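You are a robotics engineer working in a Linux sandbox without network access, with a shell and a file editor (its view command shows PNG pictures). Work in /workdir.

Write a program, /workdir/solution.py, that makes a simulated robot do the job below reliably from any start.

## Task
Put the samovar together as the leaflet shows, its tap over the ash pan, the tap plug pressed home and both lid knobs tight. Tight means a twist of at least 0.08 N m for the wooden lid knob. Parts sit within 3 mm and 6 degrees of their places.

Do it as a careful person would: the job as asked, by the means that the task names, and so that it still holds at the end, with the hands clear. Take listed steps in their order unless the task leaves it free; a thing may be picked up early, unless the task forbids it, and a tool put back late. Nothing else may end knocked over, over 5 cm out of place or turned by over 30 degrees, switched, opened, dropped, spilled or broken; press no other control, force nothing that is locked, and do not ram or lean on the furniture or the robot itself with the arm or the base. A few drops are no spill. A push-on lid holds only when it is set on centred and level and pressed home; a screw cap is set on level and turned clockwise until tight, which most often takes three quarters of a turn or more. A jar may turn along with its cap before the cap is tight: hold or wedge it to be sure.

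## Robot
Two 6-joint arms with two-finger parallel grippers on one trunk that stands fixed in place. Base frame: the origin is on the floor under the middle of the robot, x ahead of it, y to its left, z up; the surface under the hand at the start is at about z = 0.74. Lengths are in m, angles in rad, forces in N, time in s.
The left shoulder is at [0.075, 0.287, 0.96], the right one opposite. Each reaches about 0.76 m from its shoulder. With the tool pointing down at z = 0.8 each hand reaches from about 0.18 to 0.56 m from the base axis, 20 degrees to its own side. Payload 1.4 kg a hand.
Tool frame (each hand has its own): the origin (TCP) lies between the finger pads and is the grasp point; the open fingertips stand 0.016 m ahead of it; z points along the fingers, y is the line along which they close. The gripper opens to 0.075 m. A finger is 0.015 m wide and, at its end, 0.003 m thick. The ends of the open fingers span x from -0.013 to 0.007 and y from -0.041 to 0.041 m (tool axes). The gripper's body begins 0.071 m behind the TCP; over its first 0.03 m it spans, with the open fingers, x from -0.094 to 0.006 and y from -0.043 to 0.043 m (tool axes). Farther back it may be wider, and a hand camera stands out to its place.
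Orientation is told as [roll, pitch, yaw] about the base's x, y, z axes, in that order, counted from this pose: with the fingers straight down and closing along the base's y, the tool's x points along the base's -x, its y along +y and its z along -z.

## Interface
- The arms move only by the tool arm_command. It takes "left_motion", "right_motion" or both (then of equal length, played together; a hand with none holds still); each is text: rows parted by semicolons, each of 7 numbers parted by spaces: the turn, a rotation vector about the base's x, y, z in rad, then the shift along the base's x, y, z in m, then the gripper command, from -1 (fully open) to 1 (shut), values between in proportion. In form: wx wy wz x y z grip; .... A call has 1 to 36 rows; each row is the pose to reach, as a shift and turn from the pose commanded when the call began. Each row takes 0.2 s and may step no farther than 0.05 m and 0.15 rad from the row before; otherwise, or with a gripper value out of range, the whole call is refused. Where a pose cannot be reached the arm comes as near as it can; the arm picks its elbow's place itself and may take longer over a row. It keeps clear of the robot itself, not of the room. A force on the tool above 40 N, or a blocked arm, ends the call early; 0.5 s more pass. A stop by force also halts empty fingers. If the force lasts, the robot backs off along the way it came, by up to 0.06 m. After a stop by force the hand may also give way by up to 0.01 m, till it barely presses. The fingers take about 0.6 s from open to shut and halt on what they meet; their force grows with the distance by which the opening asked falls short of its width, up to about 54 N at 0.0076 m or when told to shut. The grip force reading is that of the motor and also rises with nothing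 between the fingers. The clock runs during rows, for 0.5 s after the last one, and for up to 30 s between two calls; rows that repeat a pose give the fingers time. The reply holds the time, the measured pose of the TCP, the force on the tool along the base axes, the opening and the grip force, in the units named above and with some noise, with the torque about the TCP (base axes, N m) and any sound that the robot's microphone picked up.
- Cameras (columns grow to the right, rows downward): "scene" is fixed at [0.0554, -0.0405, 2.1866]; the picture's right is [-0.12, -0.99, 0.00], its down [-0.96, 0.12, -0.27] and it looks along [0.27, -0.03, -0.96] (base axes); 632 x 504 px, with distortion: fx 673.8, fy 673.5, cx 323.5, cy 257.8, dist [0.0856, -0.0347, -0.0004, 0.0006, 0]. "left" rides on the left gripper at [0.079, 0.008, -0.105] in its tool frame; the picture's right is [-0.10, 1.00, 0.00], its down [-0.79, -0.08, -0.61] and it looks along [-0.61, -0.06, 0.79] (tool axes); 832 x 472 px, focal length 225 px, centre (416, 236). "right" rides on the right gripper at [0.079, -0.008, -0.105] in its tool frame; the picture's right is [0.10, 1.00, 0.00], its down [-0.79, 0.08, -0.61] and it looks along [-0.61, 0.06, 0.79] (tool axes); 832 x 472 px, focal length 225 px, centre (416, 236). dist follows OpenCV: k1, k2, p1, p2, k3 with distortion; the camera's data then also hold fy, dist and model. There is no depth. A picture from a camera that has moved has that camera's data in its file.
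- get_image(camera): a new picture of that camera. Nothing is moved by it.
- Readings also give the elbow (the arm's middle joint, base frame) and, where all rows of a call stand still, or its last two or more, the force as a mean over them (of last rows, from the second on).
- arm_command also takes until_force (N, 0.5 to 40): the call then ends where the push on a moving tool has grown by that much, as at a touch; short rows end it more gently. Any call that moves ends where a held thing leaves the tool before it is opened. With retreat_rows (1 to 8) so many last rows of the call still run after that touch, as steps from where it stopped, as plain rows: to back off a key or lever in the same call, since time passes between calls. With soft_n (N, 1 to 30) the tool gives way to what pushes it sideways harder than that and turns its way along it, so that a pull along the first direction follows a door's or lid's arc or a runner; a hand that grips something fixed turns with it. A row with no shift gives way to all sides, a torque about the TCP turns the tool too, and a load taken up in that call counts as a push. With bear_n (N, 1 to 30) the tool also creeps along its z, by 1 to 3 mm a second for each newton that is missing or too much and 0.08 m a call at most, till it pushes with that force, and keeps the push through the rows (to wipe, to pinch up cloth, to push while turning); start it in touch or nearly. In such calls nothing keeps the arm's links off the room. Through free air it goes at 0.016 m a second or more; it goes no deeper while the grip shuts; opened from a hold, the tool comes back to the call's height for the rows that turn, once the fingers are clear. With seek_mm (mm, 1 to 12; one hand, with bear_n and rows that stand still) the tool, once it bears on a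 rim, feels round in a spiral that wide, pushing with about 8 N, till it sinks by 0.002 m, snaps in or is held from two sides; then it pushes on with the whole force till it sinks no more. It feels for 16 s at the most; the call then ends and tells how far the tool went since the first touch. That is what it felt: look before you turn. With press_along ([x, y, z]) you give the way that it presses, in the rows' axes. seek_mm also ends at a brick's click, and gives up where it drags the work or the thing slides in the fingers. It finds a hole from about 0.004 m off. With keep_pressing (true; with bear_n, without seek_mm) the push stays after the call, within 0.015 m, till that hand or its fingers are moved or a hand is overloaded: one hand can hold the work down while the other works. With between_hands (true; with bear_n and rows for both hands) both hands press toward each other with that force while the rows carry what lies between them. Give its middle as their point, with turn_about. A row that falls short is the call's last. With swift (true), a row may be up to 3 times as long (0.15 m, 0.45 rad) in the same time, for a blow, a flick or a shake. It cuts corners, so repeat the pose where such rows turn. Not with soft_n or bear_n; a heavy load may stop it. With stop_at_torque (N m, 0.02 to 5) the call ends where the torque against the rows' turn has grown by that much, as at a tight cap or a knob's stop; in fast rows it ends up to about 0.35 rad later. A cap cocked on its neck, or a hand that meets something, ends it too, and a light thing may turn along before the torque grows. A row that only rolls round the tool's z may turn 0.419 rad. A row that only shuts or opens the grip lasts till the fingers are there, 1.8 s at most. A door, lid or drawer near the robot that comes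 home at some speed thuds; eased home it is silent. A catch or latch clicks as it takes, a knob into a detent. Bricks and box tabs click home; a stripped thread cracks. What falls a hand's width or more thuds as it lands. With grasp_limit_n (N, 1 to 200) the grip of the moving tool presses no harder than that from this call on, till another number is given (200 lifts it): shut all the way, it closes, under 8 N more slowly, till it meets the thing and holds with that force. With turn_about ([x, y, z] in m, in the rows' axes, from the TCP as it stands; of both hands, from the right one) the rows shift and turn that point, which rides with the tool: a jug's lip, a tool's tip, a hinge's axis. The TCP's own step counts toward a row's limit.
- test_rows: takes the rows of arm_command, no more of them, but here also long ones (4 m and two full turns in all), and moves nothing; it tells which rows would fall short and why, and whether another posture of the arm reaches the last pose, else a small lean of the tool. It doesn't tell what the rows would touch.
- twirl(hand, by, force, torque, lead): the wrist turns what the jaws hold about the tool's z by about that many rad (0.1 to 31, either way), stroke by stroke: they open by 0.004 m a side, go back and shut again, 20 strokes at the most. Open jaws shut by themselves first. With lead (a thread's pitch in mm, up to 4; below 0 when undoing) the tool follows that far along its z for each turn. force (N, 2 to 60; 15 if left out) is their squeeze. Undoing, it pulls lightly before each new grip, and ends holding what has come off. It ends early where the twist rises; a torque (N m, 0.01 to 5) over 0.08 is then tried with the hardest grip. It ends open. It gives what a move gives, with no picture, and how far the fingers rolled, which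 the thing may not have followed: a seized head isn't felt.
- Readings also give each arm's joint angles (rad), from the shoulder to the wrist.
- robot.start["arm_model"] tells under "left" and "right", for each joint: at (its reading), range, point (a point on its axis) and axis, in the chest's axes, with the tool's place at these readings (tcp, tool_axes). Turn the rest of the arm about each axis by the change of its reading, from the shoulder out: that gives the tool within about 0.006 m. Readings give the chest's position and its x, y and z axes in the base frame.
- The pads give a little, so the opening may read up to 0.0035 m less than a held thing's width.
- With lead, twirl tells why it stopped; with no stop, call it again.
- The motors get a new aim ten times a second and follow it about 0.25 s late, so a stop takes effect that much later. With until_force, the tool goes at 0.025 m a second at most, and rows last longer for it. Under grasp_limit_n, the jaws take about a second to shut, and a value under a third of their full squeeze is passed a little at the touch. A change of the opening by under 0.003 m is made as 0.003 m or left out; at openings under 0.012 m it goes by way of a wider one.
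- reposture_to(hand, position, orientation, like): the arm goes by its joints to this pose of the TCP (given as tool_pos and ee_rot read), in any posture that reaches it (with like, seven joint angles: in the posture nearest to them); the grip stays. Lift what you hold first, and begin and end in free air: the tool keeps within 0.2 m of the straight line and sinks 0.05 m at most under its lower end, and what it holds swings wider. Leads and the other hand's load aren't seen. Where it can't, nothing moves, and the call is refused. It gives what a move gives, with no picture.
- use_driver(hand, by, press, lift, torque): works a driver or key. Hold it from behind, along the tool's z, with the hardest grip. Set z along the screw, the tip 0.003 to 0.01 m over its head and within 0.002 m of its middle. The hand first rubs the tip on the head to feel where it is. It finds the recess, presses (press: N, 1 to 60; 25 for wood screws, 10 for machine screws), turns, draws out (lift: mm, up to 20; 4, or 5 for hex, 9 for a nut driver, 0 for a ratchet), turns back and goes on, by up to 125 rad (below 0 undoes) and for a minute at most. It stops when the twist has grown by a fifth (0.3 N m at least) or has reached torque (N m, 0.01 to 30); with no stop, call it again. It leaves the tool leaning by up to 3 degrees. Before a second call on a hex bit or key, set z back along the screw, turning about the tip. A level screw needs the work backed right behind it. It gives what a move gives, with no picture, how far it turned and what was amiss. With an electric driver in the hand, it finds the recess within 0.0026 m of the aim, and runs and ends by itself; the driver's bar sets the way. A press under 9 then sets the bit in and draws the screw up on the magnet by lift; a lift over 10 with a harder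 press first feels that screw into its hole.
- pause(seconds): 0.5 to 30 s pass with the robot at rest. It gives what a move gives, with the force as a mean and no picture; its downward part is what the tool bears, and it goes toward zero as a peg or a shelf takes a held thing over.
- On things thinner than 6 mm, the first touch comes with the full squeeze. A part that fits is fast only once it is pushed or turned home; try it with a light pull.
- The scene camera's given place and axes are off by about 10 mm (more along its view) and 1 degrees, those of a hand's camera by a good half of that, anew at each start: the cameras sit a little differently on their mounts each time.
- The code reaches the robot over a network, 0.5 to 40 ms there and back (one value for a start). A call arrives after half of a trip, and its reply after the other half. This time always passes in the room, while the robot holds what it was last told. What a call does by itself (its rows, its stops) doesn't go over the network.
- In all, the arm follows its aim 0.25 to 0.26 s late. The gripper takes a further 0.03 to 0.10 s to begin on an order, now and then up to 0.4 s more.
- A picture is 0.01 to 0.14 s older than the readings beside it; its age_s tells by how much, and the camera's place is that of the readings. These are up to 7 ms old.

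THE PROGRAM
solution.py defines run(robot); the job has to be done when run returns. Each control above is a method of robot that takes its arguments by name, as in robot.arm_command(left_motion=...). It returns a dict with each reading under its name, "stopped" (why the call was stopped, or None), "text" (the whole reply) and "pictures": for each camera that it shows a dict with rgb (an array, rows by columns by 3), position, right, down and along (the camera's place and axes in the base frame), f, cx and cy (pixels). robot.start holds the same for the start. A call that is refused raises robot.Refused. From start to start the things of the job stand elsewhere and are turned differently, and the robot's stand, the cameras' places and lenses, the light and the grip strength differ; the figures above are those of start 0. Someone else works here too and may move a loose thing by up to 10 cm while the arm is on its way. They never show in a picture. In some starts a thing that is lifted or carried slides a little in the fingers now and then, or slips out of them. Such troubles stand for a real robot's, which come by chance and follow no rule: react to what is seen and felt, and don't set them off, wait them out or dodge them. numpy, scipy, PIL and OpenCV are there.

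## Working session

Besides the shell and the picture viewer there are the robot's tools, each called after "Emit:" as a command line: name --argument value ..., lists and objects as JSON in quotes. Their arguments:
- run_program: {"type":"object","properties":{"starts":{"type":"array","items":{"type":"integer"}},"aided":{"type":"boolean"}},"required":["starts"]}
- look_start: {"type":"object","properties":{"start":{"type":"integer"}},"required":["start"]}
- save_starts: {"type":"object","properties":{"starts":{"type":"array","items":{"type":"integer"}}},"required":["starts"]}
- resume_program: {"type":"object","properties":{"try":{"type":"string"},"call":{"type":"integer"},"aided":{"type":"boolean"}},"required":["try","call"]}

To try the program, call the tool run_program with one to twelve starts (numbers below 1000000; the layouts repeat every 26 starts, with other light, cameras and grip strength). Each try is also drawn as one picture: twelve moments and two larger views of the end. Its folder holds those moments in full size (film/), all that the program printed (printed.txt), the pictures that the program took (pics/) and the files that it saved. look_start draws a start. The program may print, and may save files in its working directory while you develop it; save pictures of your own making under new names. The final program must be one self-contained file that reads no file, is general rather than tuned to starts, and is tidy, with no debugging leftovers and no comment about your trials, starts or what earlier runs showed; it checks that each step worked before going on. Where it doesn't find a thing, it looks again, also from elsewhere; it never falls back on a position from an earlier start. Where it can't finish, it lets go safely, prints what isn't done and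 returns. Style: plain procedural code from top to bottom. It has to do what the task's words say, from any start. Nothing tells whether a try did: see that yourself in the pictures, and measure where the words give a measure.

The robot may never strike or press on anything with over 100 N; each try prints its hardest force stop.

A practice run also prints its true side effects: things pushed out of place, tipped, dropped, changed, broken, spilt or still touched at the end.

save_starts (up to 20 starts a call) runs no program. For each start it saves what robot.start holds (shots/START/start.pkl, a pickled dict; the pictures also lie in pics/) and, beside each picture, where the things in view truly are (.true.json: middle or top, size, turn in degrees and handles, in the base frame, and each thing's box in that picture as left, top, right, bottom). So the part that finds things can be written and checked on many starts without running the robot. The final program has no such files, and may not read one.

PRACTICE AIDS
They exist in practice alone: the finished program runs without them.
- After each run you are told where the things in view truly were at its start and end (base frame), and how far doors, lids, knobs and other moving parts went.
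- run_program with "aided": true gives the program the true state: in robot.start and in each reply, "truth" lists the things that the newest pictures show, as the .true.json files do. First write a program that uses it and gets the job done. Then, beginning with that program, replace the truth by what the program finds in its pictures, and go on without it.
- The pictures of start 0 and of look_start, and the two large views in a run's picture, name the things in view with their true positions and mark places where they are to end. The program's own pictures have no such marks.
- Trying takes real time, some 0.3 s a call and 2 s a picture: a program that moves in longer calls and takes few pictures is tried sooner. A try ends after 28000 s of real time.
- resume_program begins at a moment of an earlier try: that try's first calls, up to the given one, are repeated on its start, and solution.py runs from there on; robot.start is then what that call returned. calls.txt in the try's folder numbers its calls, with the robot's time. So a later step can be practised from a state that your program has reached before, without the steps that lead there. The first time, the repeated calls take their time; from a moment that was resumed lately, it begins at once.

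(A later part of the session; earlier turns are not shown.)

```bash
cd /workdir/dev; wc -l src/*.py; cat src/i_handle.py
```

```text
   152 src/a_base.py
   140 src/b_shapes.py
   137 src/c_filter.py
   268 src/d_vision.py
   164 src/e_find.py
   275 src/f_motion.py
   128 src/g_survey.py
   301 src/h_plan.py
   531 src/i_handle.py
    98 src/z_run.py
  2194 total
# ---------------------------------------------------------------- picking up and putting down

def line_to(hand, T, pace=0.04):
    """Rows that take the tool straight to a pose nearby."""
    now = where(hand)
    shares = np.linspace(0, 1, 6)[1:, None]
    poses = pose(rot(shares * rvec(T @ inv(now))) @ now[:3, :3], now[:3, 3] + shares * (T - now)[:3, 3])
    return glide([S.arm[hand].q, *np.clip(joints_for(hand, poses), LOWEST + 0.02, HIGHEST - 0.02)], pace)


def centre_in_jaws(hand, name, way):
    """Tells the filter that the shut jaws have centred and squared a part."""
    T = inv(where(hand)) @ where(name)
    across, heading = T[1, :3], np.cross(way.T[:3, 1], [0, 0, 1])
    H = np.array([[*across, *np.cross(way.point, across)], [0, 0, 0, *np.cross([0, 0, 1], across)], [0, 0, 0, *np.cross(heading, across)]])
    miss = -np.array([apply(T, way.point[None])[0, 1], across[2], across @ heading])
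    constrain(name, hand, H, miss, [0.0004, 0.012, 0.012 if way.flat else 1])


def loosen(name, slip, pitch):
    """A held part may have slid along the pads and turned between them."""
    lever = adjoint(inv(S.offset[name]) @ PADS)
    S.P[SLOT[name], SLOT[name]] += lever @ np.diag([slip, slip / 5, slip, pitch / 5, pitch, pitch / 5]) ** 2 @ lever.T


def follow_slide(views, name):
    """Goes with a part that has plainly slid or turned between the fingers. Lesser slides are left to a watching camera."""
    drive = S.drive[S.parent[name]]

    def rate(offset):
        S.offset[name] = offset
        fits = [fit_part(view, name, *expect(view, name)[:2]) for view in views]
        return sum(f.score * (1 - 0.005 * f.surprise ** 2) for f in fits if f)

    for _ in range(3):
        before, held_fast = (S.x.copy(), S.P.copy(), dict(S.offset)), rate(S.offset[name])
        loosen(name, 0.0008 if held_fast > 0.3 * len(views) else 0.004, 0.025)
        doubt(name, [0, 0, 0.003, 0, 0, 0])
        pitches = np.radians(np.arange(-20, 21, 4))
        candidates = PADS @ spin(pitches, (0, 1, 0)) @ inv(PADS) @ S.offset[name]
        S.offset[name] = candidates[np.argmax([rate(candidate) for candidate in candidates] - 0.3 * np.abs(pitches))]
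        for view in views:
            track(view, [name])
        T = inv(before[2][name]) @ S.offset[name]; note("slide", name, held_fast, rate(S.offset[name]), drive.margin, T[:3, 3] * 1000, np.degrees(rvec(T)))  # DEV
        if rate(S.offset[name]) < max(held_fast + drive.margin, 0.33 * len(views)):
            S.x, S.P, S.offset = before
            break
        drive.margin = 0.04
    for view in views[:-1]:
        loosen(name, 0.0002, 0.005 if drive.margin > 0.1 else 0.012)
        track(view, [name])


def check_hold(hand, *cameras):
    """Takes pictures and makes sure of the part in a hand."""
    name, way = held_by(hand), S.drive[hand].way
    if S.arm[hand].opening < 0.6 * way.width:
        raise Trouble(f"the {name} slipped out")
    seen = look(*cameras, hand)
    follow_slide([S.view[camera] for camera in (*cameras, hand)], name)
    note("hold", name, S.arm[hand].opening * 1000, (way.T @ S.offset[name])[:3, 3] * 1000, np.degrees(rvec(way.T @ S.offset[name])), "tilt", np.degrees(tilt_of(where(name))), "z", (where(name)[2, 3] - TABLE) * 1000, "mass", S.drive[hand].mass)  # DEV
    return seen


def finger_room(name):
    """How much wider than a part the fingers open; the boiler leaves little room by the plug and the knobs."""
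    return 0.008 if name in ("plug", *KNOBS) and is_on(name) else 0.022


def shut(hand, name):
    set_grip(hand, 0)
    note("grip", name, S.arm[hand].opening * 1000, S.drive[hand].way.width * 1000, DEV.last[hand + "_grasp_force"])  # DEV
    if not -0.0045 < S.arm[hand].opening - S.drive[hand].way.width < 0.003 or S.arm[hand].opening < 0.0005:
        raise Trouble(f"the fingers missed the {name}")


def take_hold(hand, name, way):
    """Brings the fingers round a part and shuts them."""
    drive, over = S.drive[hand], way.top - way.low
    planned = squared(where(name))
    drive.opening, drive.way, drive.margin = min(way.width + finger_room(name), OPEN), way, 0.125
    travel(hand, joints_for(hand, shift(z=max(over + 0.02, RISE)) @ planned @ way.T))
    if S.parent[name] == "table":
        doubt(name, [0.002, 0.002, 0, 0, 0, 0.04])
    else:
        unsettle(S.parent[name], 0.001, 0.06 if name in KNOBS else 0.01)
    if not look(hand).get(name) or norm((where(name) - planned)[:3, 3]) > 0.015:
        S.missed[name] = 2
        raise Trouble(f"the {name} is not where it was")
    for height, slack in (over + 0.006, min(0.003, (drive.opening - way.width) / 5)), (0, 0.0015):
        follow(hand, line_to(hand, shift(z=height) @ squared(where(name)) @ way.T), free=height > 0)
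        look(hand)
        if S.missed[name] and S.parent[name] in ("table", "block"):
            S.missed[name] = 2
            raise Trouble(f"the {name} has been moved")
        for _ in range(3):
            if not steer(hand, where(hand) @ PADS, shift(z=height) @ squared(where(name)) @ way.T @ PADS,
                         [slack, slack, 0.003 if height else 0.0015, 0.02, 0.02, 0.05], free=height > 0):
                break
    shut(hand, name)


def haul(hand, name):
    """The shift along the table after which the firebox is near enough for an arm to lift it."""
    outward = where(name)[:2, 3] - [0.06, 0.3 * SIDE[hand]]
    return unit(outward) * (0.565 - norm(outward)) * (name == "firebox" and norm(outward) > 0.585)


def pick(hand, name, way):
    drive = S.drive[hand]
    park(OTHER[hand])
    take_hold(hand, name, way)
    doubt(name, [0.001, 0.001, 0.0003, 0.012, 0.012, 0.03])
    centre_in_jaws(hand, name, way)
    look(hand)
    if S.missed[name] or norm((where(name) @ way.T @ PADS - where(hand) @ PADS)[:2, 3]) > 0.005:
        raise Trouble(f"the {name} moved as the fingers shut")
    hand_over(name, hand)
    drive.mass, drive.lag_doubt[12], drive.lag_doubt[:, 12] = STEPS[name].mass, 0, 0
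    drive.lag_doubt[12, 12] = (0.12 * STEPS[name].mass) ** 2
    if haul(hand, name).any():
        follow(hand, line_to(hand, shift(*haul(hand, name)) @ where(hand), 0.02), carry=0.5, free=False)
    follow(hand, line_to(hand, shift(z=RISE) @ where(hand), 0.025), carry=1)
    check_hold(hand)


def bear(hand, force):
    """Stops carrying, and presses down with this force where the hand is."""
    return follow(hand, [S.arm[hand].q] * 3, carry=0, push=(0, 0, -force), free=False)


def open_and_leave(hand, room):
    way = S.drive[hand].way
    bear(hand, 0)
    set_grip(hand, max(way.width, S.arm[hand].opening) + room)
    follow(hand, line_to(hand, shift(z=way.top - way.low + 0.018) @ where(hand)))


def set_on_table(name):
    T = where(name)
    declare(name, "table", shift(*T[:2, 3], TABLE) @ spin(yaw_of(T)), standing(0.003, 0.05))


def put_down(hand, name, spot):
    travel(hand, joints_for(hand, shift(z=RISE) @ spot @ inv(S.offset[name])))
    check_hold(hand)
    follow(hand, line_to(hand, shift(z=0.008) @ spot @ inv(S.offset[name])))
    steer(hand, where(name), shift(z=0.008) @ spot, [0.005, 0.005, 0.004, 0.03, 0.03, 0.06])
    path = line_to(hand, shift(z=spot[2, 3] - 0.003 - where(name)[2, 3]) @ where(hand), 0.012)
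    follow(hand, path, carry=np.linspace(1, 0.7, len(path)), free=False)
    note("down", name, (where(name)[2, 3] - TABLE) * 1000, np.degrees(tilt_of(where(name))))  # DEV
    if where(name)[2, 3] > spot[2, 3] + 0.01:
        follow(hand, line_to(hand, shift(z=RISE) @ where(hand), 0.025), carry=1, free=False)
        raise Trouble(f"the {name} does not get down to the table")
    bear(hand, 1)
    set_on_table(name)
    open_and_leave(hand, 0.02)
    if tilt_of(spot) > 0.3 or not look(hand).get(name):
        rise(hand)
        find_again(name)


def lay_down(hand, name):
    """Puts what a hand holds on a free spot of the table."""
    park(OTHER[hand])
    spots, costs, q = lay_costs(hand, name, inv(S.offset[name]))
    best = np.argsort(costs + 0.5 * np.abs(norm(q - S.arm[hand].q, axis=1) - 0.3 * S.attempt))[:80]
    if not np.isfinite(costs).any():
        raise Trouble(f"there is no room to put the {name} down")
    put_down(hand, name, spots[best[np.argmax(clearance(hand, q[best], OPEN, ["table"]) > 0.0025)]])


# ---------------------------------------------------------------- fitting the parts together

def nearest_seat(name):
    """A part's seat, turned as near to the part as its symmetry allows."""
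    seat = seat_of(name)
    turn = yaw_of(inv(seat) @ where(name))
    return seat @ spin(turn - wrap(turn, SHAPES[name].period or 1e-6))


def off_seat(name):
    return inv(nearest_seat(name)) @ where(name)


def line_to_seat(hand, name, offset, pace=0.02):
    return line_to(hand, nearest_seat(name) @ offset @ inv(S.offset[name]), pace)


def set_in_seat(name):
    step, play = STEPS[name], 0.0001 if name in KNOBS else 0.001
    turn = wrap(yaw_of(inv(where(step.parent)) @ where(name)), SHAPES[name].period or 1e-6)
    declare(name, step.parent, step.seat @ spin(turn), [play, play, .002, .015, .015, .03])


def settle(name):
    """Tells the filter that a part sits level at the height of its seat."""
    T = off_seat(name)
    constrain(name, S.parent[name], np.eye(6)[2:5], -np.r_[T[2, 3], rvec(T)[:2]], [0.0001, 0.002, 0.002])


def unsettle(name, shifted=0.0005, turned=0.01):
    """A part and those under it may have moved a little in their seats."""
    if name != "table":
        doubt(name, [shifted, shifted, 0.0001, 0.001, 0.001, turned])
        unsettle(S.parent[name], shifted / 2, turned / 2)


def enter(hand, name, watchers, aside=np.eye(4)):
    """Lines a part up just before its seat and takes it in by one joint alone, which keeps its way true."""
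    step, joint = STEPS[name], int(name != "pan")
    for _ in range(6):
        entry = nearest_seat(name) @ way_out(name, step.depth) @ aside
        out = entry[:3, :3] @ way_out(name, 1)[:3, 3]
        q = joints_for(hand, entry @ inv(S.offset[name]))
        sweep = jacobian(hand, q, (entry @ step.mouth)[:3, 3])[:3, joint]
        inward = -np.eye(6)[joint] / (out @ sweep)
        wanted = tool_at(S.arm[hand], q - 0.005 * inward) @ S.offset[name]
        if not steer(hand, where(name) @ step.mouth, wanted @ step.mouth, [0.0009] * 3 + [0.025, 0.025, 0.03], 0.0025 * inward):
            break
        check_hold(hand, *watchers)
    versus(name, step.parent)  # DEV
    gap = out @ ((where(name) - entry) @ step.mouth)[:3, 3]
    follow(hand, glide([S.arm[hand].q, S.arm[hand].q + (gap + (0.005 if joint else 0.007)) * inward], 0.012), free=False)
    note("entered", off_seat(name)[:3, 3] * 1000)  # DEV


def check_firebox(seen):
    if seen.get("firebox") is False and "boiler" not in S.done:
        S.missed["firebox"] = 2
        raise Trouble("the firebox has been moved")


def lifts_lid(hand, watchers, hung):
    """Tells whether the lid still has the pose hung against the hand, rather than sitting on the boiler."""
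    lead, offset = 0, S.offset["lid"]
    for view in map(picture, (*watchers, hand)):
        for sign, S.offset["lid"] in (1, inv(where("boiler")) @ where(hand) @ hung), (-1, offset):
            fitted = fit_part(view, "lid", *expect(view, "lid")[:2])
            lead += sign * fitted.score * (1 - 0.005 * fitted.surprise ** 2) if fitted else 0
            note("pull", view.arm.hand, sign, fitted and (round(fitted.score, 2), round(fitted.surprise, 1)), (S.offset["lid"] - offset)[:3, 3] * 1000)  # DEV
    return lead > 0


def lower_in(hand, name, watchers):
    step = STEPS[name]
    for _ in range(4):
        enter(hand, name, watchers)
        x, y = (inv(nearest_seat(name)) @ where("lid"))[:2, 3] / 2 if name == "crown" else (0, 0)  # it rests on the lid
        follow(hand, line_to_seat(hand, name, shift(x, y, -0.002), 0.015), free=False)
        bear(hand, 3)
        unsettle(step.parent)
        look(*watchers, hand)
        versus(name, step.parent)  # DEV
        if off_seat(name)[2, 3] < max(0.5 * step.depth, 0.0042):
            return
        down, hung = where(hand), inv(where(hand)) @ where(step.parent)
        follow(hand, line_to_seat(hand, name, shift(z=step.depth + (0.015 if name in KNOBS else 0.008))), carry=1, free=False)
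        if name in KNOBS and lifts_lid(hand, watchers, hung):  # so the thread has caught
            follow(hand, line_to(hand, shift(z=-0.003) @ down, 0.012), free=False)
            bear(hand, 3)
            unsettle("lid", 0.001, 0.03)
            return
        S.drive[hand].margin = 0.06
        check_firebox(check_hold(hand, *watchers))
    raise Trouble(f"the {name} does not go in")


def slide_in(hand, name, watchers):
    def push_to(y, z, force):
        follow(hand, line_to_seat(hand, name, shift(0, y, z)), free=False, push=force * seat_of(name)[:3, 1])
        unsettle("firebox", 0.002, 0.025)
        check_firebox(look(*watchers, hand))
        versus(name, "firebox")  # DEV
        return off_seat(name)[1, 3] > y - 0.01

    for x, z in np.array([(0, 2.5), (0, 4.2), (0, 0.8), (1.8, 2.5), (-1.8, 2.5)]) / 1000:
        enter(hand, name, watchers, shift(x, 0, z))
        if push_to(-0.082, 0.002, 0.7) and push_to(-0.06, 0.002, 0.7) and push_to(-0.004, 0.001, 0) and push_to(0.003, 0, 1.5):
            if off_seat(name)[1, 3] > -0.004:
                return
        follow(hand, line_to_seat(hand, name, shift(y=-0.108, z=0.002)), free=False)
        S.drive[hand].margin = 0.06
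        check_firebox(check_hold(hand, *watchers))
    raise Trouble("the pan does not go in")


def press_plug(hand):
    """Presses the plug home while the other hand holds the boiler down by its far rim."""
    if S.drive[hand].way.width > 0.01 or abs(S.drive[hand].way.slant) > 0.6:
        raise Trouble("the plug has to be held by its faces, from above, to be pressed")
    helper = OTHER[hand]
    q = joints_for(helper, where("boiler") @ np.array([way.T for way in RIM_GRASPS]))
    costs = (awkwardness(q) + [0.5 * way.slant + 15 * abs((way.T @ PADS)[0, 3]) for way in RIM_GRASPS]
             + 100 * np.maximum(0.05 - arm_gap(helper, *arm_balls(helper, q, 0.025), S.arm[hand].q), 0))
    note("rim", costs.min(), costs.argmin(), arm_gap(helper, *arm_balls(helper, q, 0.025), S.arm[hand].q)[costs.argmin()] * 1000)  # DEV
    take_hold(helper, "boiler", RIM_GRASPS[costs.argmin()])
    heard = ""
    for who, force in (helper, 8), (hand, 15), (helper, 19), (hand, 26), (hand, 35), (hand, 15), (helper, 8), (hand, 3):
        if force < 30 or "snap" not in heard:
            heard += bear(who, force)["text"]
            note("press", who, force, off_seat("plug")[:3, 3] * 1000, DEV.last[who + "_force"], "snap" in heard)  # DEV
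    open_and_leave(helper, 0.02)


def stroke_range(hand, name, start):
    """The clockwise turns between which the hand can swing round a knob."""
    turns = start + np.arange(-42, 43) * 0.1
    low, high = (over_knob(hand, where(name)[:3, 3], turns, lift) for lift in (0, 0.021))
    free = ((leeway(low) > 0.09) & (leeway(high) > 0.04) & (high[:, 2] > -1.15) & (np.abs(low[42, 5] + turns - start) < np.pi)
            & (shelf_gap(*arm_balls(hand, low, 0.035)) > 0.03))
    free = np.r_[np.cumprod(free[41::-1])[::-1], 1, np.cumprod(free[43:])] > 0
    ends = turns[free & (clearance(hand, low, 0.035, [name, "lid"]) > 0.004)]
    return ends.min(initial=start), ends.max(initial=start)


def screw(hand, name):
    """Turns a knob down its stud, stroke by stroke, till it is so tight that it drags the lid round against the arm."""
    park(OTHER[hand])
    lid, stud = shift(*where("lid")[:3, 3]) @ spin(yaw_of(nearest_seat("lid"))), STEPS[name].seat[:3, 3]
    turn, drag = -yaw_of(where(hand) @ DOWN), -yaw_of(off_seat("lid"))
    first, last = stroke_range(hand, name, turn)
    note("range", np.degrees([first, turn, last]))  # DEV
    while S.turned[name] < 2 * FREE_TURN and last - first > 0.25:
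        if turn > last - 0.1:
            set_grip(hand, 0.031)
            path = over_knob(hand, where(name)[:3, 3], np.r_[turn, np.linspace(turn, first, 16)], np.r_[0.01, [0.021] * 16])
            follow(hand, [*glide([S.arm[hand].q, *path[:2]], 0.04), *glide(path[1:], 0.125)])
            unsettle("lid", 0.001, 0.05)
            doubt(name, [0, 0, 0.0012, 0, 0, 0])
            look(hand)
            turn, drag = first, -yaw_of(inv(lid) @ where("lid"))
            set_grip(hand, 0.035)
            follow(hand, glide([S.arm[hand].q, *over_knob(hand, where(name)[:3, 3], turn, np.array([0.015, 0]))], 0.03))
            note("regrip", (where(hand) @ PADS - where(name))[:3, 3] * 1000); versus("lid", "boiler")  # DEV
            shut(hand, name)
        near_end = S.turned[name] > FREE_TURN - 0.1
        swing = min(last - turn, 0.16 if near_end else FREE_TURN - S.turned[name])
        shares = np.linspace(0, 1, int(swing / 0.2) + 2)[1:]
        path = over_knob(hand, apply(lid @ spin(drag * (shares - 1)), stud[None])[:, 0], turn + swing * shares)
        S.turned[name] += swing
        follow(hand, glide([S.arm[hand].q, *path], 0.11), push=(0, 0, -3.5 if near_end else -1.5), free=False)
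        turn, before = turn + swing, drag
        drag = -np.arctan((inv(lid) @ where(hand) @ PADS)[1, 3] / stud[0])
        S.offset["lid"] = S.offset["lid"] @ spin(before - drag)
        note("stroke", np.degrees(S.turned[name]), np.degrees(drag), (path[-1, 5] - S.arm[hand].q[5]) * 1000, DEV.last[hand + "_wrist_torque"][2]); tell(name, "lid", "boiler", camera=hand)  # DEV
        if drag > max(0.17, before + 0.03) or path[-1, 5] - S.arm[hand].q[5] > 0.03:
            unsettle("lid", 0.0015, 0.07)
            return
    raise Trouble(f"the {name} does not get tight")


def post_watcher(hand, name):
    """Brings the free hand's camera to where it sees a part go in. Gives the hands that watch."""
    step = STEPS[name]
    mouth = shift(0, -0.06, 0.02) if name == "pan" else shift(z=step.depth) @ step.mouth
    size = {"pan": 0.035, "boiler": 0.045}.get(name, np.clip(S.drive[hand].way.width / 2, 0.016, 0.03))
    busy = joints_for(hand, shift(z=[0, 0.04]) @ nearest_seat(name) @ inv(S.offset[name]))
    goal = vantage(OTHER[hand], (seat_of(name) @ mouth)[:3, 3], size, 0.19, 0.35,
                   [camera_frame(S.arm[hand])[0][:3, 3]], busy=busy)
    take_post(OTHER[hand], goal)
    return [] if goal is None else [OTHER[hand]]


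def make_fast(hand, name):
    """Presses or screws a part that is in its seat, where that is called for, and lets go of it."""
    if name == "pan" and off_seat(name)[1, 3] < -0.002:
        follow(hand, line_to(hand, seat_of(name) @ shift(y=0.003) @ S.drive[hand].way.T), free=False, push=1.5 * seat_of(name)[:3, 1])
        doubt(name, [0, 0.005, 0, 0, 0, 0])
    if name == "plug":
        press_plug(hand)
    if name in KNOBS:
        screw(hand, name)
    S.fast.add(name)
    open_and_leave(hand, min(finger_room(name), 0.016))


def assemble(hand, name, seat):
    step, lift = STEPS[name], name == "pan"
    travel(hand, joints_for(hand, seat @ way_out(name, step.depth + 0.02) @ shift(z=0.01 * lift) @ inv(S.offset[name])))
    check_hold(hand)
    watchers = post_watcher(hand, name)
    check_hold(hand, *watchers)
    follow(hand, line_to_seat(hand, name, way_out(name, step.depth + 0.007) @ shift(z=0.002 * lift), 0.025))
    check_firebox(check_hold(hand, *watchers))
    (slide_in if name == "pan" else lower_in)(hand, name, watchers)
    set_in_seat(name)
    make_fast(hand, name)


def look_over(name, sideways=False):
    """Looks at the samovar, at the height of a part, from its front and its back, or else from its sides.

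    Tells which parts are seen in place.
    """
    target = np.r_[where("firebox")[:2, 3], apply(where(name), SHAPES[name].middle)[0, 2]]
    for hand in sorted(SIDE, key=lambda hand: norm(where(hand)[:3, 3] - target)):
        goal = vantage(hand, target, 0.075, 0.24, 0.55, [target + S.site[:3, int(sideways)]])
        take_post(hand, goal)
    unsettle(name, 0.001)
    seen = look(*SIDE)
    for other in ["firebox"] if name == "firebox" else filter(is_on, TURNABLE):
        turn = best_turn(other, [(view, expect(view, other)[0]) for view in S.view.values()],
                         np.radians(np.arange(-45, 46)))
        S.offset[other] = S.offset[other] @ spin(turn)
        doubt(other, standing(0, 0.015))
    for view in S.view.values():
        seen.update({other: True for other, there in track(view, ["firebox", *filter(is_on, STEPS)]).items() if there})
    note("unseen", [other for other in STEPS if is_on(other) and not seen.get(other)])  # DEV
    for other in filter(is_on, STEPS): versus(other, STEPS[other].parent)  # DEV
    return seen


def way_in_seat(name):
    """The hand and the grasp for a part that is on the samovar."""
    costs = [both_costs(name, T, True) for T in (squared(where(name)), nearest_seat(name))]
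    total = np.array([costs[0][hand] + costs[1][hand] for hand in SIDE])
    if total.min() == np.inf:
        raise Trouble(f"no hand can get at the {name}")
    return list(SIDE)[total.min(1).argmin()], STEPS[name].ways[total.min(0).argmin()]


def refit(name):
    """Takes a part that is on the samovar, but not as it should be, and fits it anew."""
    hand, way = way_in_seat(name)
    if name in ("pan", "plug", *KNOBS):
        park(OTHER[hand])
        take_hold(hand, name, way)
        make_fast(hand, name)
    else:
        pick(hand, name, way)
        assemble(hand, name, nearest_seat(name))


def true_up(name):
    """Turns a part back in its seat where it has been dragged round."""
    for attempt in range(4):
        if abs(yaw_of(off_seat(name))) < min(0.04 + 0.01 * (attempt + S.attempt), 0.085):
            return
        note("askew", name, np.degrees(yaw_of(off_seat(name))))  # DEV
        hand, way = way_in_seat(name)
        park(OTHER[hand])
        take_hold(hand, name, way)
        hand_over(name, hand)
        try:
            for _ in range(3):
                turn = -yaw_of(off_seat(name))
                if abs(turn) > 0.015:
                    follow(hand, line_to_seat(hand, name, spin(0.012 * np.sign(turn)), 0.03), carry=0, free=False)
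        finally:
            set_in_seat(name)
            settle(name)
        open_and_leave(hand, 0.014)
        look_over(name)
    raise Trouble(f"the {name} stays askew")


def sits(name):
    T = off_seat(name)
    if name == "firebox":
        return norm(T[:3, 3]) < 0.012 + 0.005 * S.attempt and abs(yaw_of(T)) < 0.12
    return norm(T[:2, 3]) < 0.004 and T[2, 3] < 0.003 and tilt_of(T) < 0.07


def see_in_place(name):
    if not any(look_over(name, sideways).get(name) for sideways in (False, True)):
        set_on_table(name)
        S.missed[name] = 2
        raise Trouble(f"the {name} is not seen in its place")


def verify(name):
    """Makes sure that a part is in its place, and that none under it has been turned."""
    note("placed", name)  # DEV
    if name in ("firebox", *KNOBS, "teapot", "cap") or not (look(*SIDE).get(name) and sits(name)):
        see_in_place(name)
    versus(name, STEPS[name].parent)  # DEV
    if not sits(name):
        S.fast.discard(name)
        raise Trouble(f"the {name} does not sit right")
    settle(name)
    if name == "firebox":
        S.site = squared(where(name))
    for other in filter(is_on, reversed(TURNABLE)):
        if other == name or not is_on("crown") or abs(yaw_of(off_seat(other))) > 0.1:
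            true_up(other)


def make_room(name):
    """Gives up a try at a part that no hand can move, after clearing away the loose part that hems it in most."""
    S.missed[name], points = 2, apply(where(name), SHAPES[name].points)
    gaps = {other: gap_to(other, points).min() - SHAPES[other].height / 2
            for other in loose_parts() if other != "plug" and S.missed[other] < 2}
    if S.attempt % 2 and min(gaps.values(), default=1) < 0.06:
        move_once(min(gaps, key=gaps.get), aside=True)
    raise Trouble(f"no hand could get at the {name} and bring it to its place")


def move_once(name, aside=False):
    """Takes a part to its place, or to a spot from which it gets there. True in the first case."""
    S.focus = name
    if tilt_of(where(name)) > TIPPED:
        hand, way, seat = plan_righting(name)
        S.failed.append((hand, way))
        pick(hand, name, way)
        S.failed = []
        if seat is None:
            lay_down(hand, name)
        else:
            assemble(hand, name, seat)
        return seat is not None
    for _ in range(12):
        hand, way, place, final = plan(name, aside)
        S.failed.append((hand, way))
        if not meets_body(hand, [where(name) @ way.T, place @ way.T]):
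            break
    for other in loose_parts() if haul(hand, name).any() else ():
        hauled = shift(*haul(hand, name))
        if min(gap_to(name, apply(inv(hauled) @ where(other), SHAPES[other].points)).min(),
               room_around(*arm_balls(hand, joints_for(hand, hauled @ where(name) @ way.T), OPEN), [other])) < 0.01:
            move_once(other, aside=True)
            return False
    pick(hand, name, way)
    if final and name != "firebox":
        assemble(hand, name, place)
    else:
        put_down(hand, name, place)
    S.failed = []
    return final
```

```bash
cd /workdir/dev; cat src/z_run.py
```

```text
def begin(robot):
    S.robot = robot
    S.x, S.P = np.zeros(6 * len(KEYS)), np.zeros((6 * len(KEYS), 6 * len(KEYS)))
    S.parent, S.offset, S.mount, S.gain, S.drive, S.arm, S.view = {}, {}, {}, {}, {}, {}, {}
    S.fast, S.turned, S.edge, S.dice = set(), dict.fromkeys(KNOBS, 0), 0.16, np.random.default_rng(0)
    S.done, S.seat_costs, S.focus, S.missed = [], {}, None, dict.fromkeys(SHAPES, 0)
    for hand in SIDE:
        for kind, spread in ARM_DOUBT.items():
            doubt((hand, kind), spread)
        S.drive[hand] = SimpleNamespace(opening=OPEN, carry=0.0, mass=0.0, friction=np.zeros(6), lag_doubt=0.003 ** 2 * np.eye(13))
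        reset_aim(hand, read_pose(robot.start, hand), 0.001)
        S.arm[hand] = read_arm(robot.start, hand)
    for hand in SIDE:
        make_view(hand, robot.start["pictures"][hand]["rgb"])


def free_hand(hand):
    """After trouble: puts down what a hand carries, and lets go of what stands by itself."""
    name, drive = held_by(hand), S.drive[hand]
    if name in KNOBS and "lid" in S.done and norm(off_seat(name)[:3, 3]) < 0.005:
        set_in_seat(name)
    elif name and S.arm[hand].opening < 0.6 * drive.way.width:
        near = name != "firebox" and norm(off_seat(name)[:2, 3]) < 0.01
        (set_in_seat if near else set_on_table)(name)
        S.missed[name] = 2
    elif name:
        if name != "firebox" and norm(off_seat(name)[:3, 3]) < STEPS[name].depth + 0.02:
            follow(hand, line_to_seat(hand, name, way_out(name, STEPS[name].depth + 0.025)), carry=1, free=False)
        lay_down(hand, name)
    if drive.opening == 0:
        open_and_leave(hand, 0.008)


def restore_firebox():
    """Finds the firebox if it has been pushed off, and brings it back to the site."""
    if S.missed["firebox"] > 1:
        yaw = yaw_of(where("firebox"))
        find_again("firebox")
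        turn = yaw - yaw_of(where("firebox"))
        S.offset["firebox"] = S.offset["firebox"] @ spin(turn - wrap(turn, np.pi / 2))
    for _ in range(2):
        if norm(off_seat("firebox")[:3, 3]) > 0.02 or abs(yaw_of(off_seat("firebox"))) > 0.2:
            move_once("firebox")


def persist(name, aside=False):
    """Sees one step through, or gets a part out of the way, with new tries after trouble."""
    S.focus = name  # DEV
    S.failed = []
    checkpoint(name)  # DEV
    for S.attempt in range(12):
        S.focus = name
        try:
            if S.parent[name] in SIDE and name == "plug" and 0.002 < S.arm[S.parent[name]].opening < 0.01:
                assemble(S.parent[name], name, nearest_seat(name))  # it cannot stand on the table
            for hand in SIDE:
                free_hand(hand)
                if S.attempt and where(hand)[0, 3] > 0.22:
                    rise(hand)
            for other in SHAPES:
                if S.missed[other] > 1 and not is_on(other) and other not in S.done:
                    find_again(other)
            if name in ("pan", "grate", "boiler") and "firebox" in S.done and not is_on(name):
                restore_firebox()
            if is_on(name) and name not in S.fast:
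                see_in_place(name)
                refit(name)
            if not is_on(name) and not move_once(name, aside) and not aside:
                continue
            if not aside:
                verify(name)
            return
        except Trouble as trouble:
            print(f"Trying again, since {trouble}.")
            note("TROUBLE", trouble)  # DEV
            DEV.troubles = getattr(DEV, "troubles", 0) + 1; assert DEV.troubles < 7  # DEV
    raise Trouble(f"the {name} could not be put in its place")


def run(robot):
    begin(robot)
    try:
        survey()
        compare()  # DEV
        for name in choose_site():
            persist(name, aside=True)
        for name in list(STEPS)[len(S.done):]:
            persist(name)
            S.done.append(name)
    except Trouble as trouble:
        print(f"Stopping, since {trouble}. Not done:", ", ".join(name for name in STEPS if name not in S.done))
    for step, hand in product((free_hand, park), SIDE):
        try:
            step(hand)
        except Trouble as trouble:
            print(f"The {hand} hand is not clear, since {trouble}.")
```

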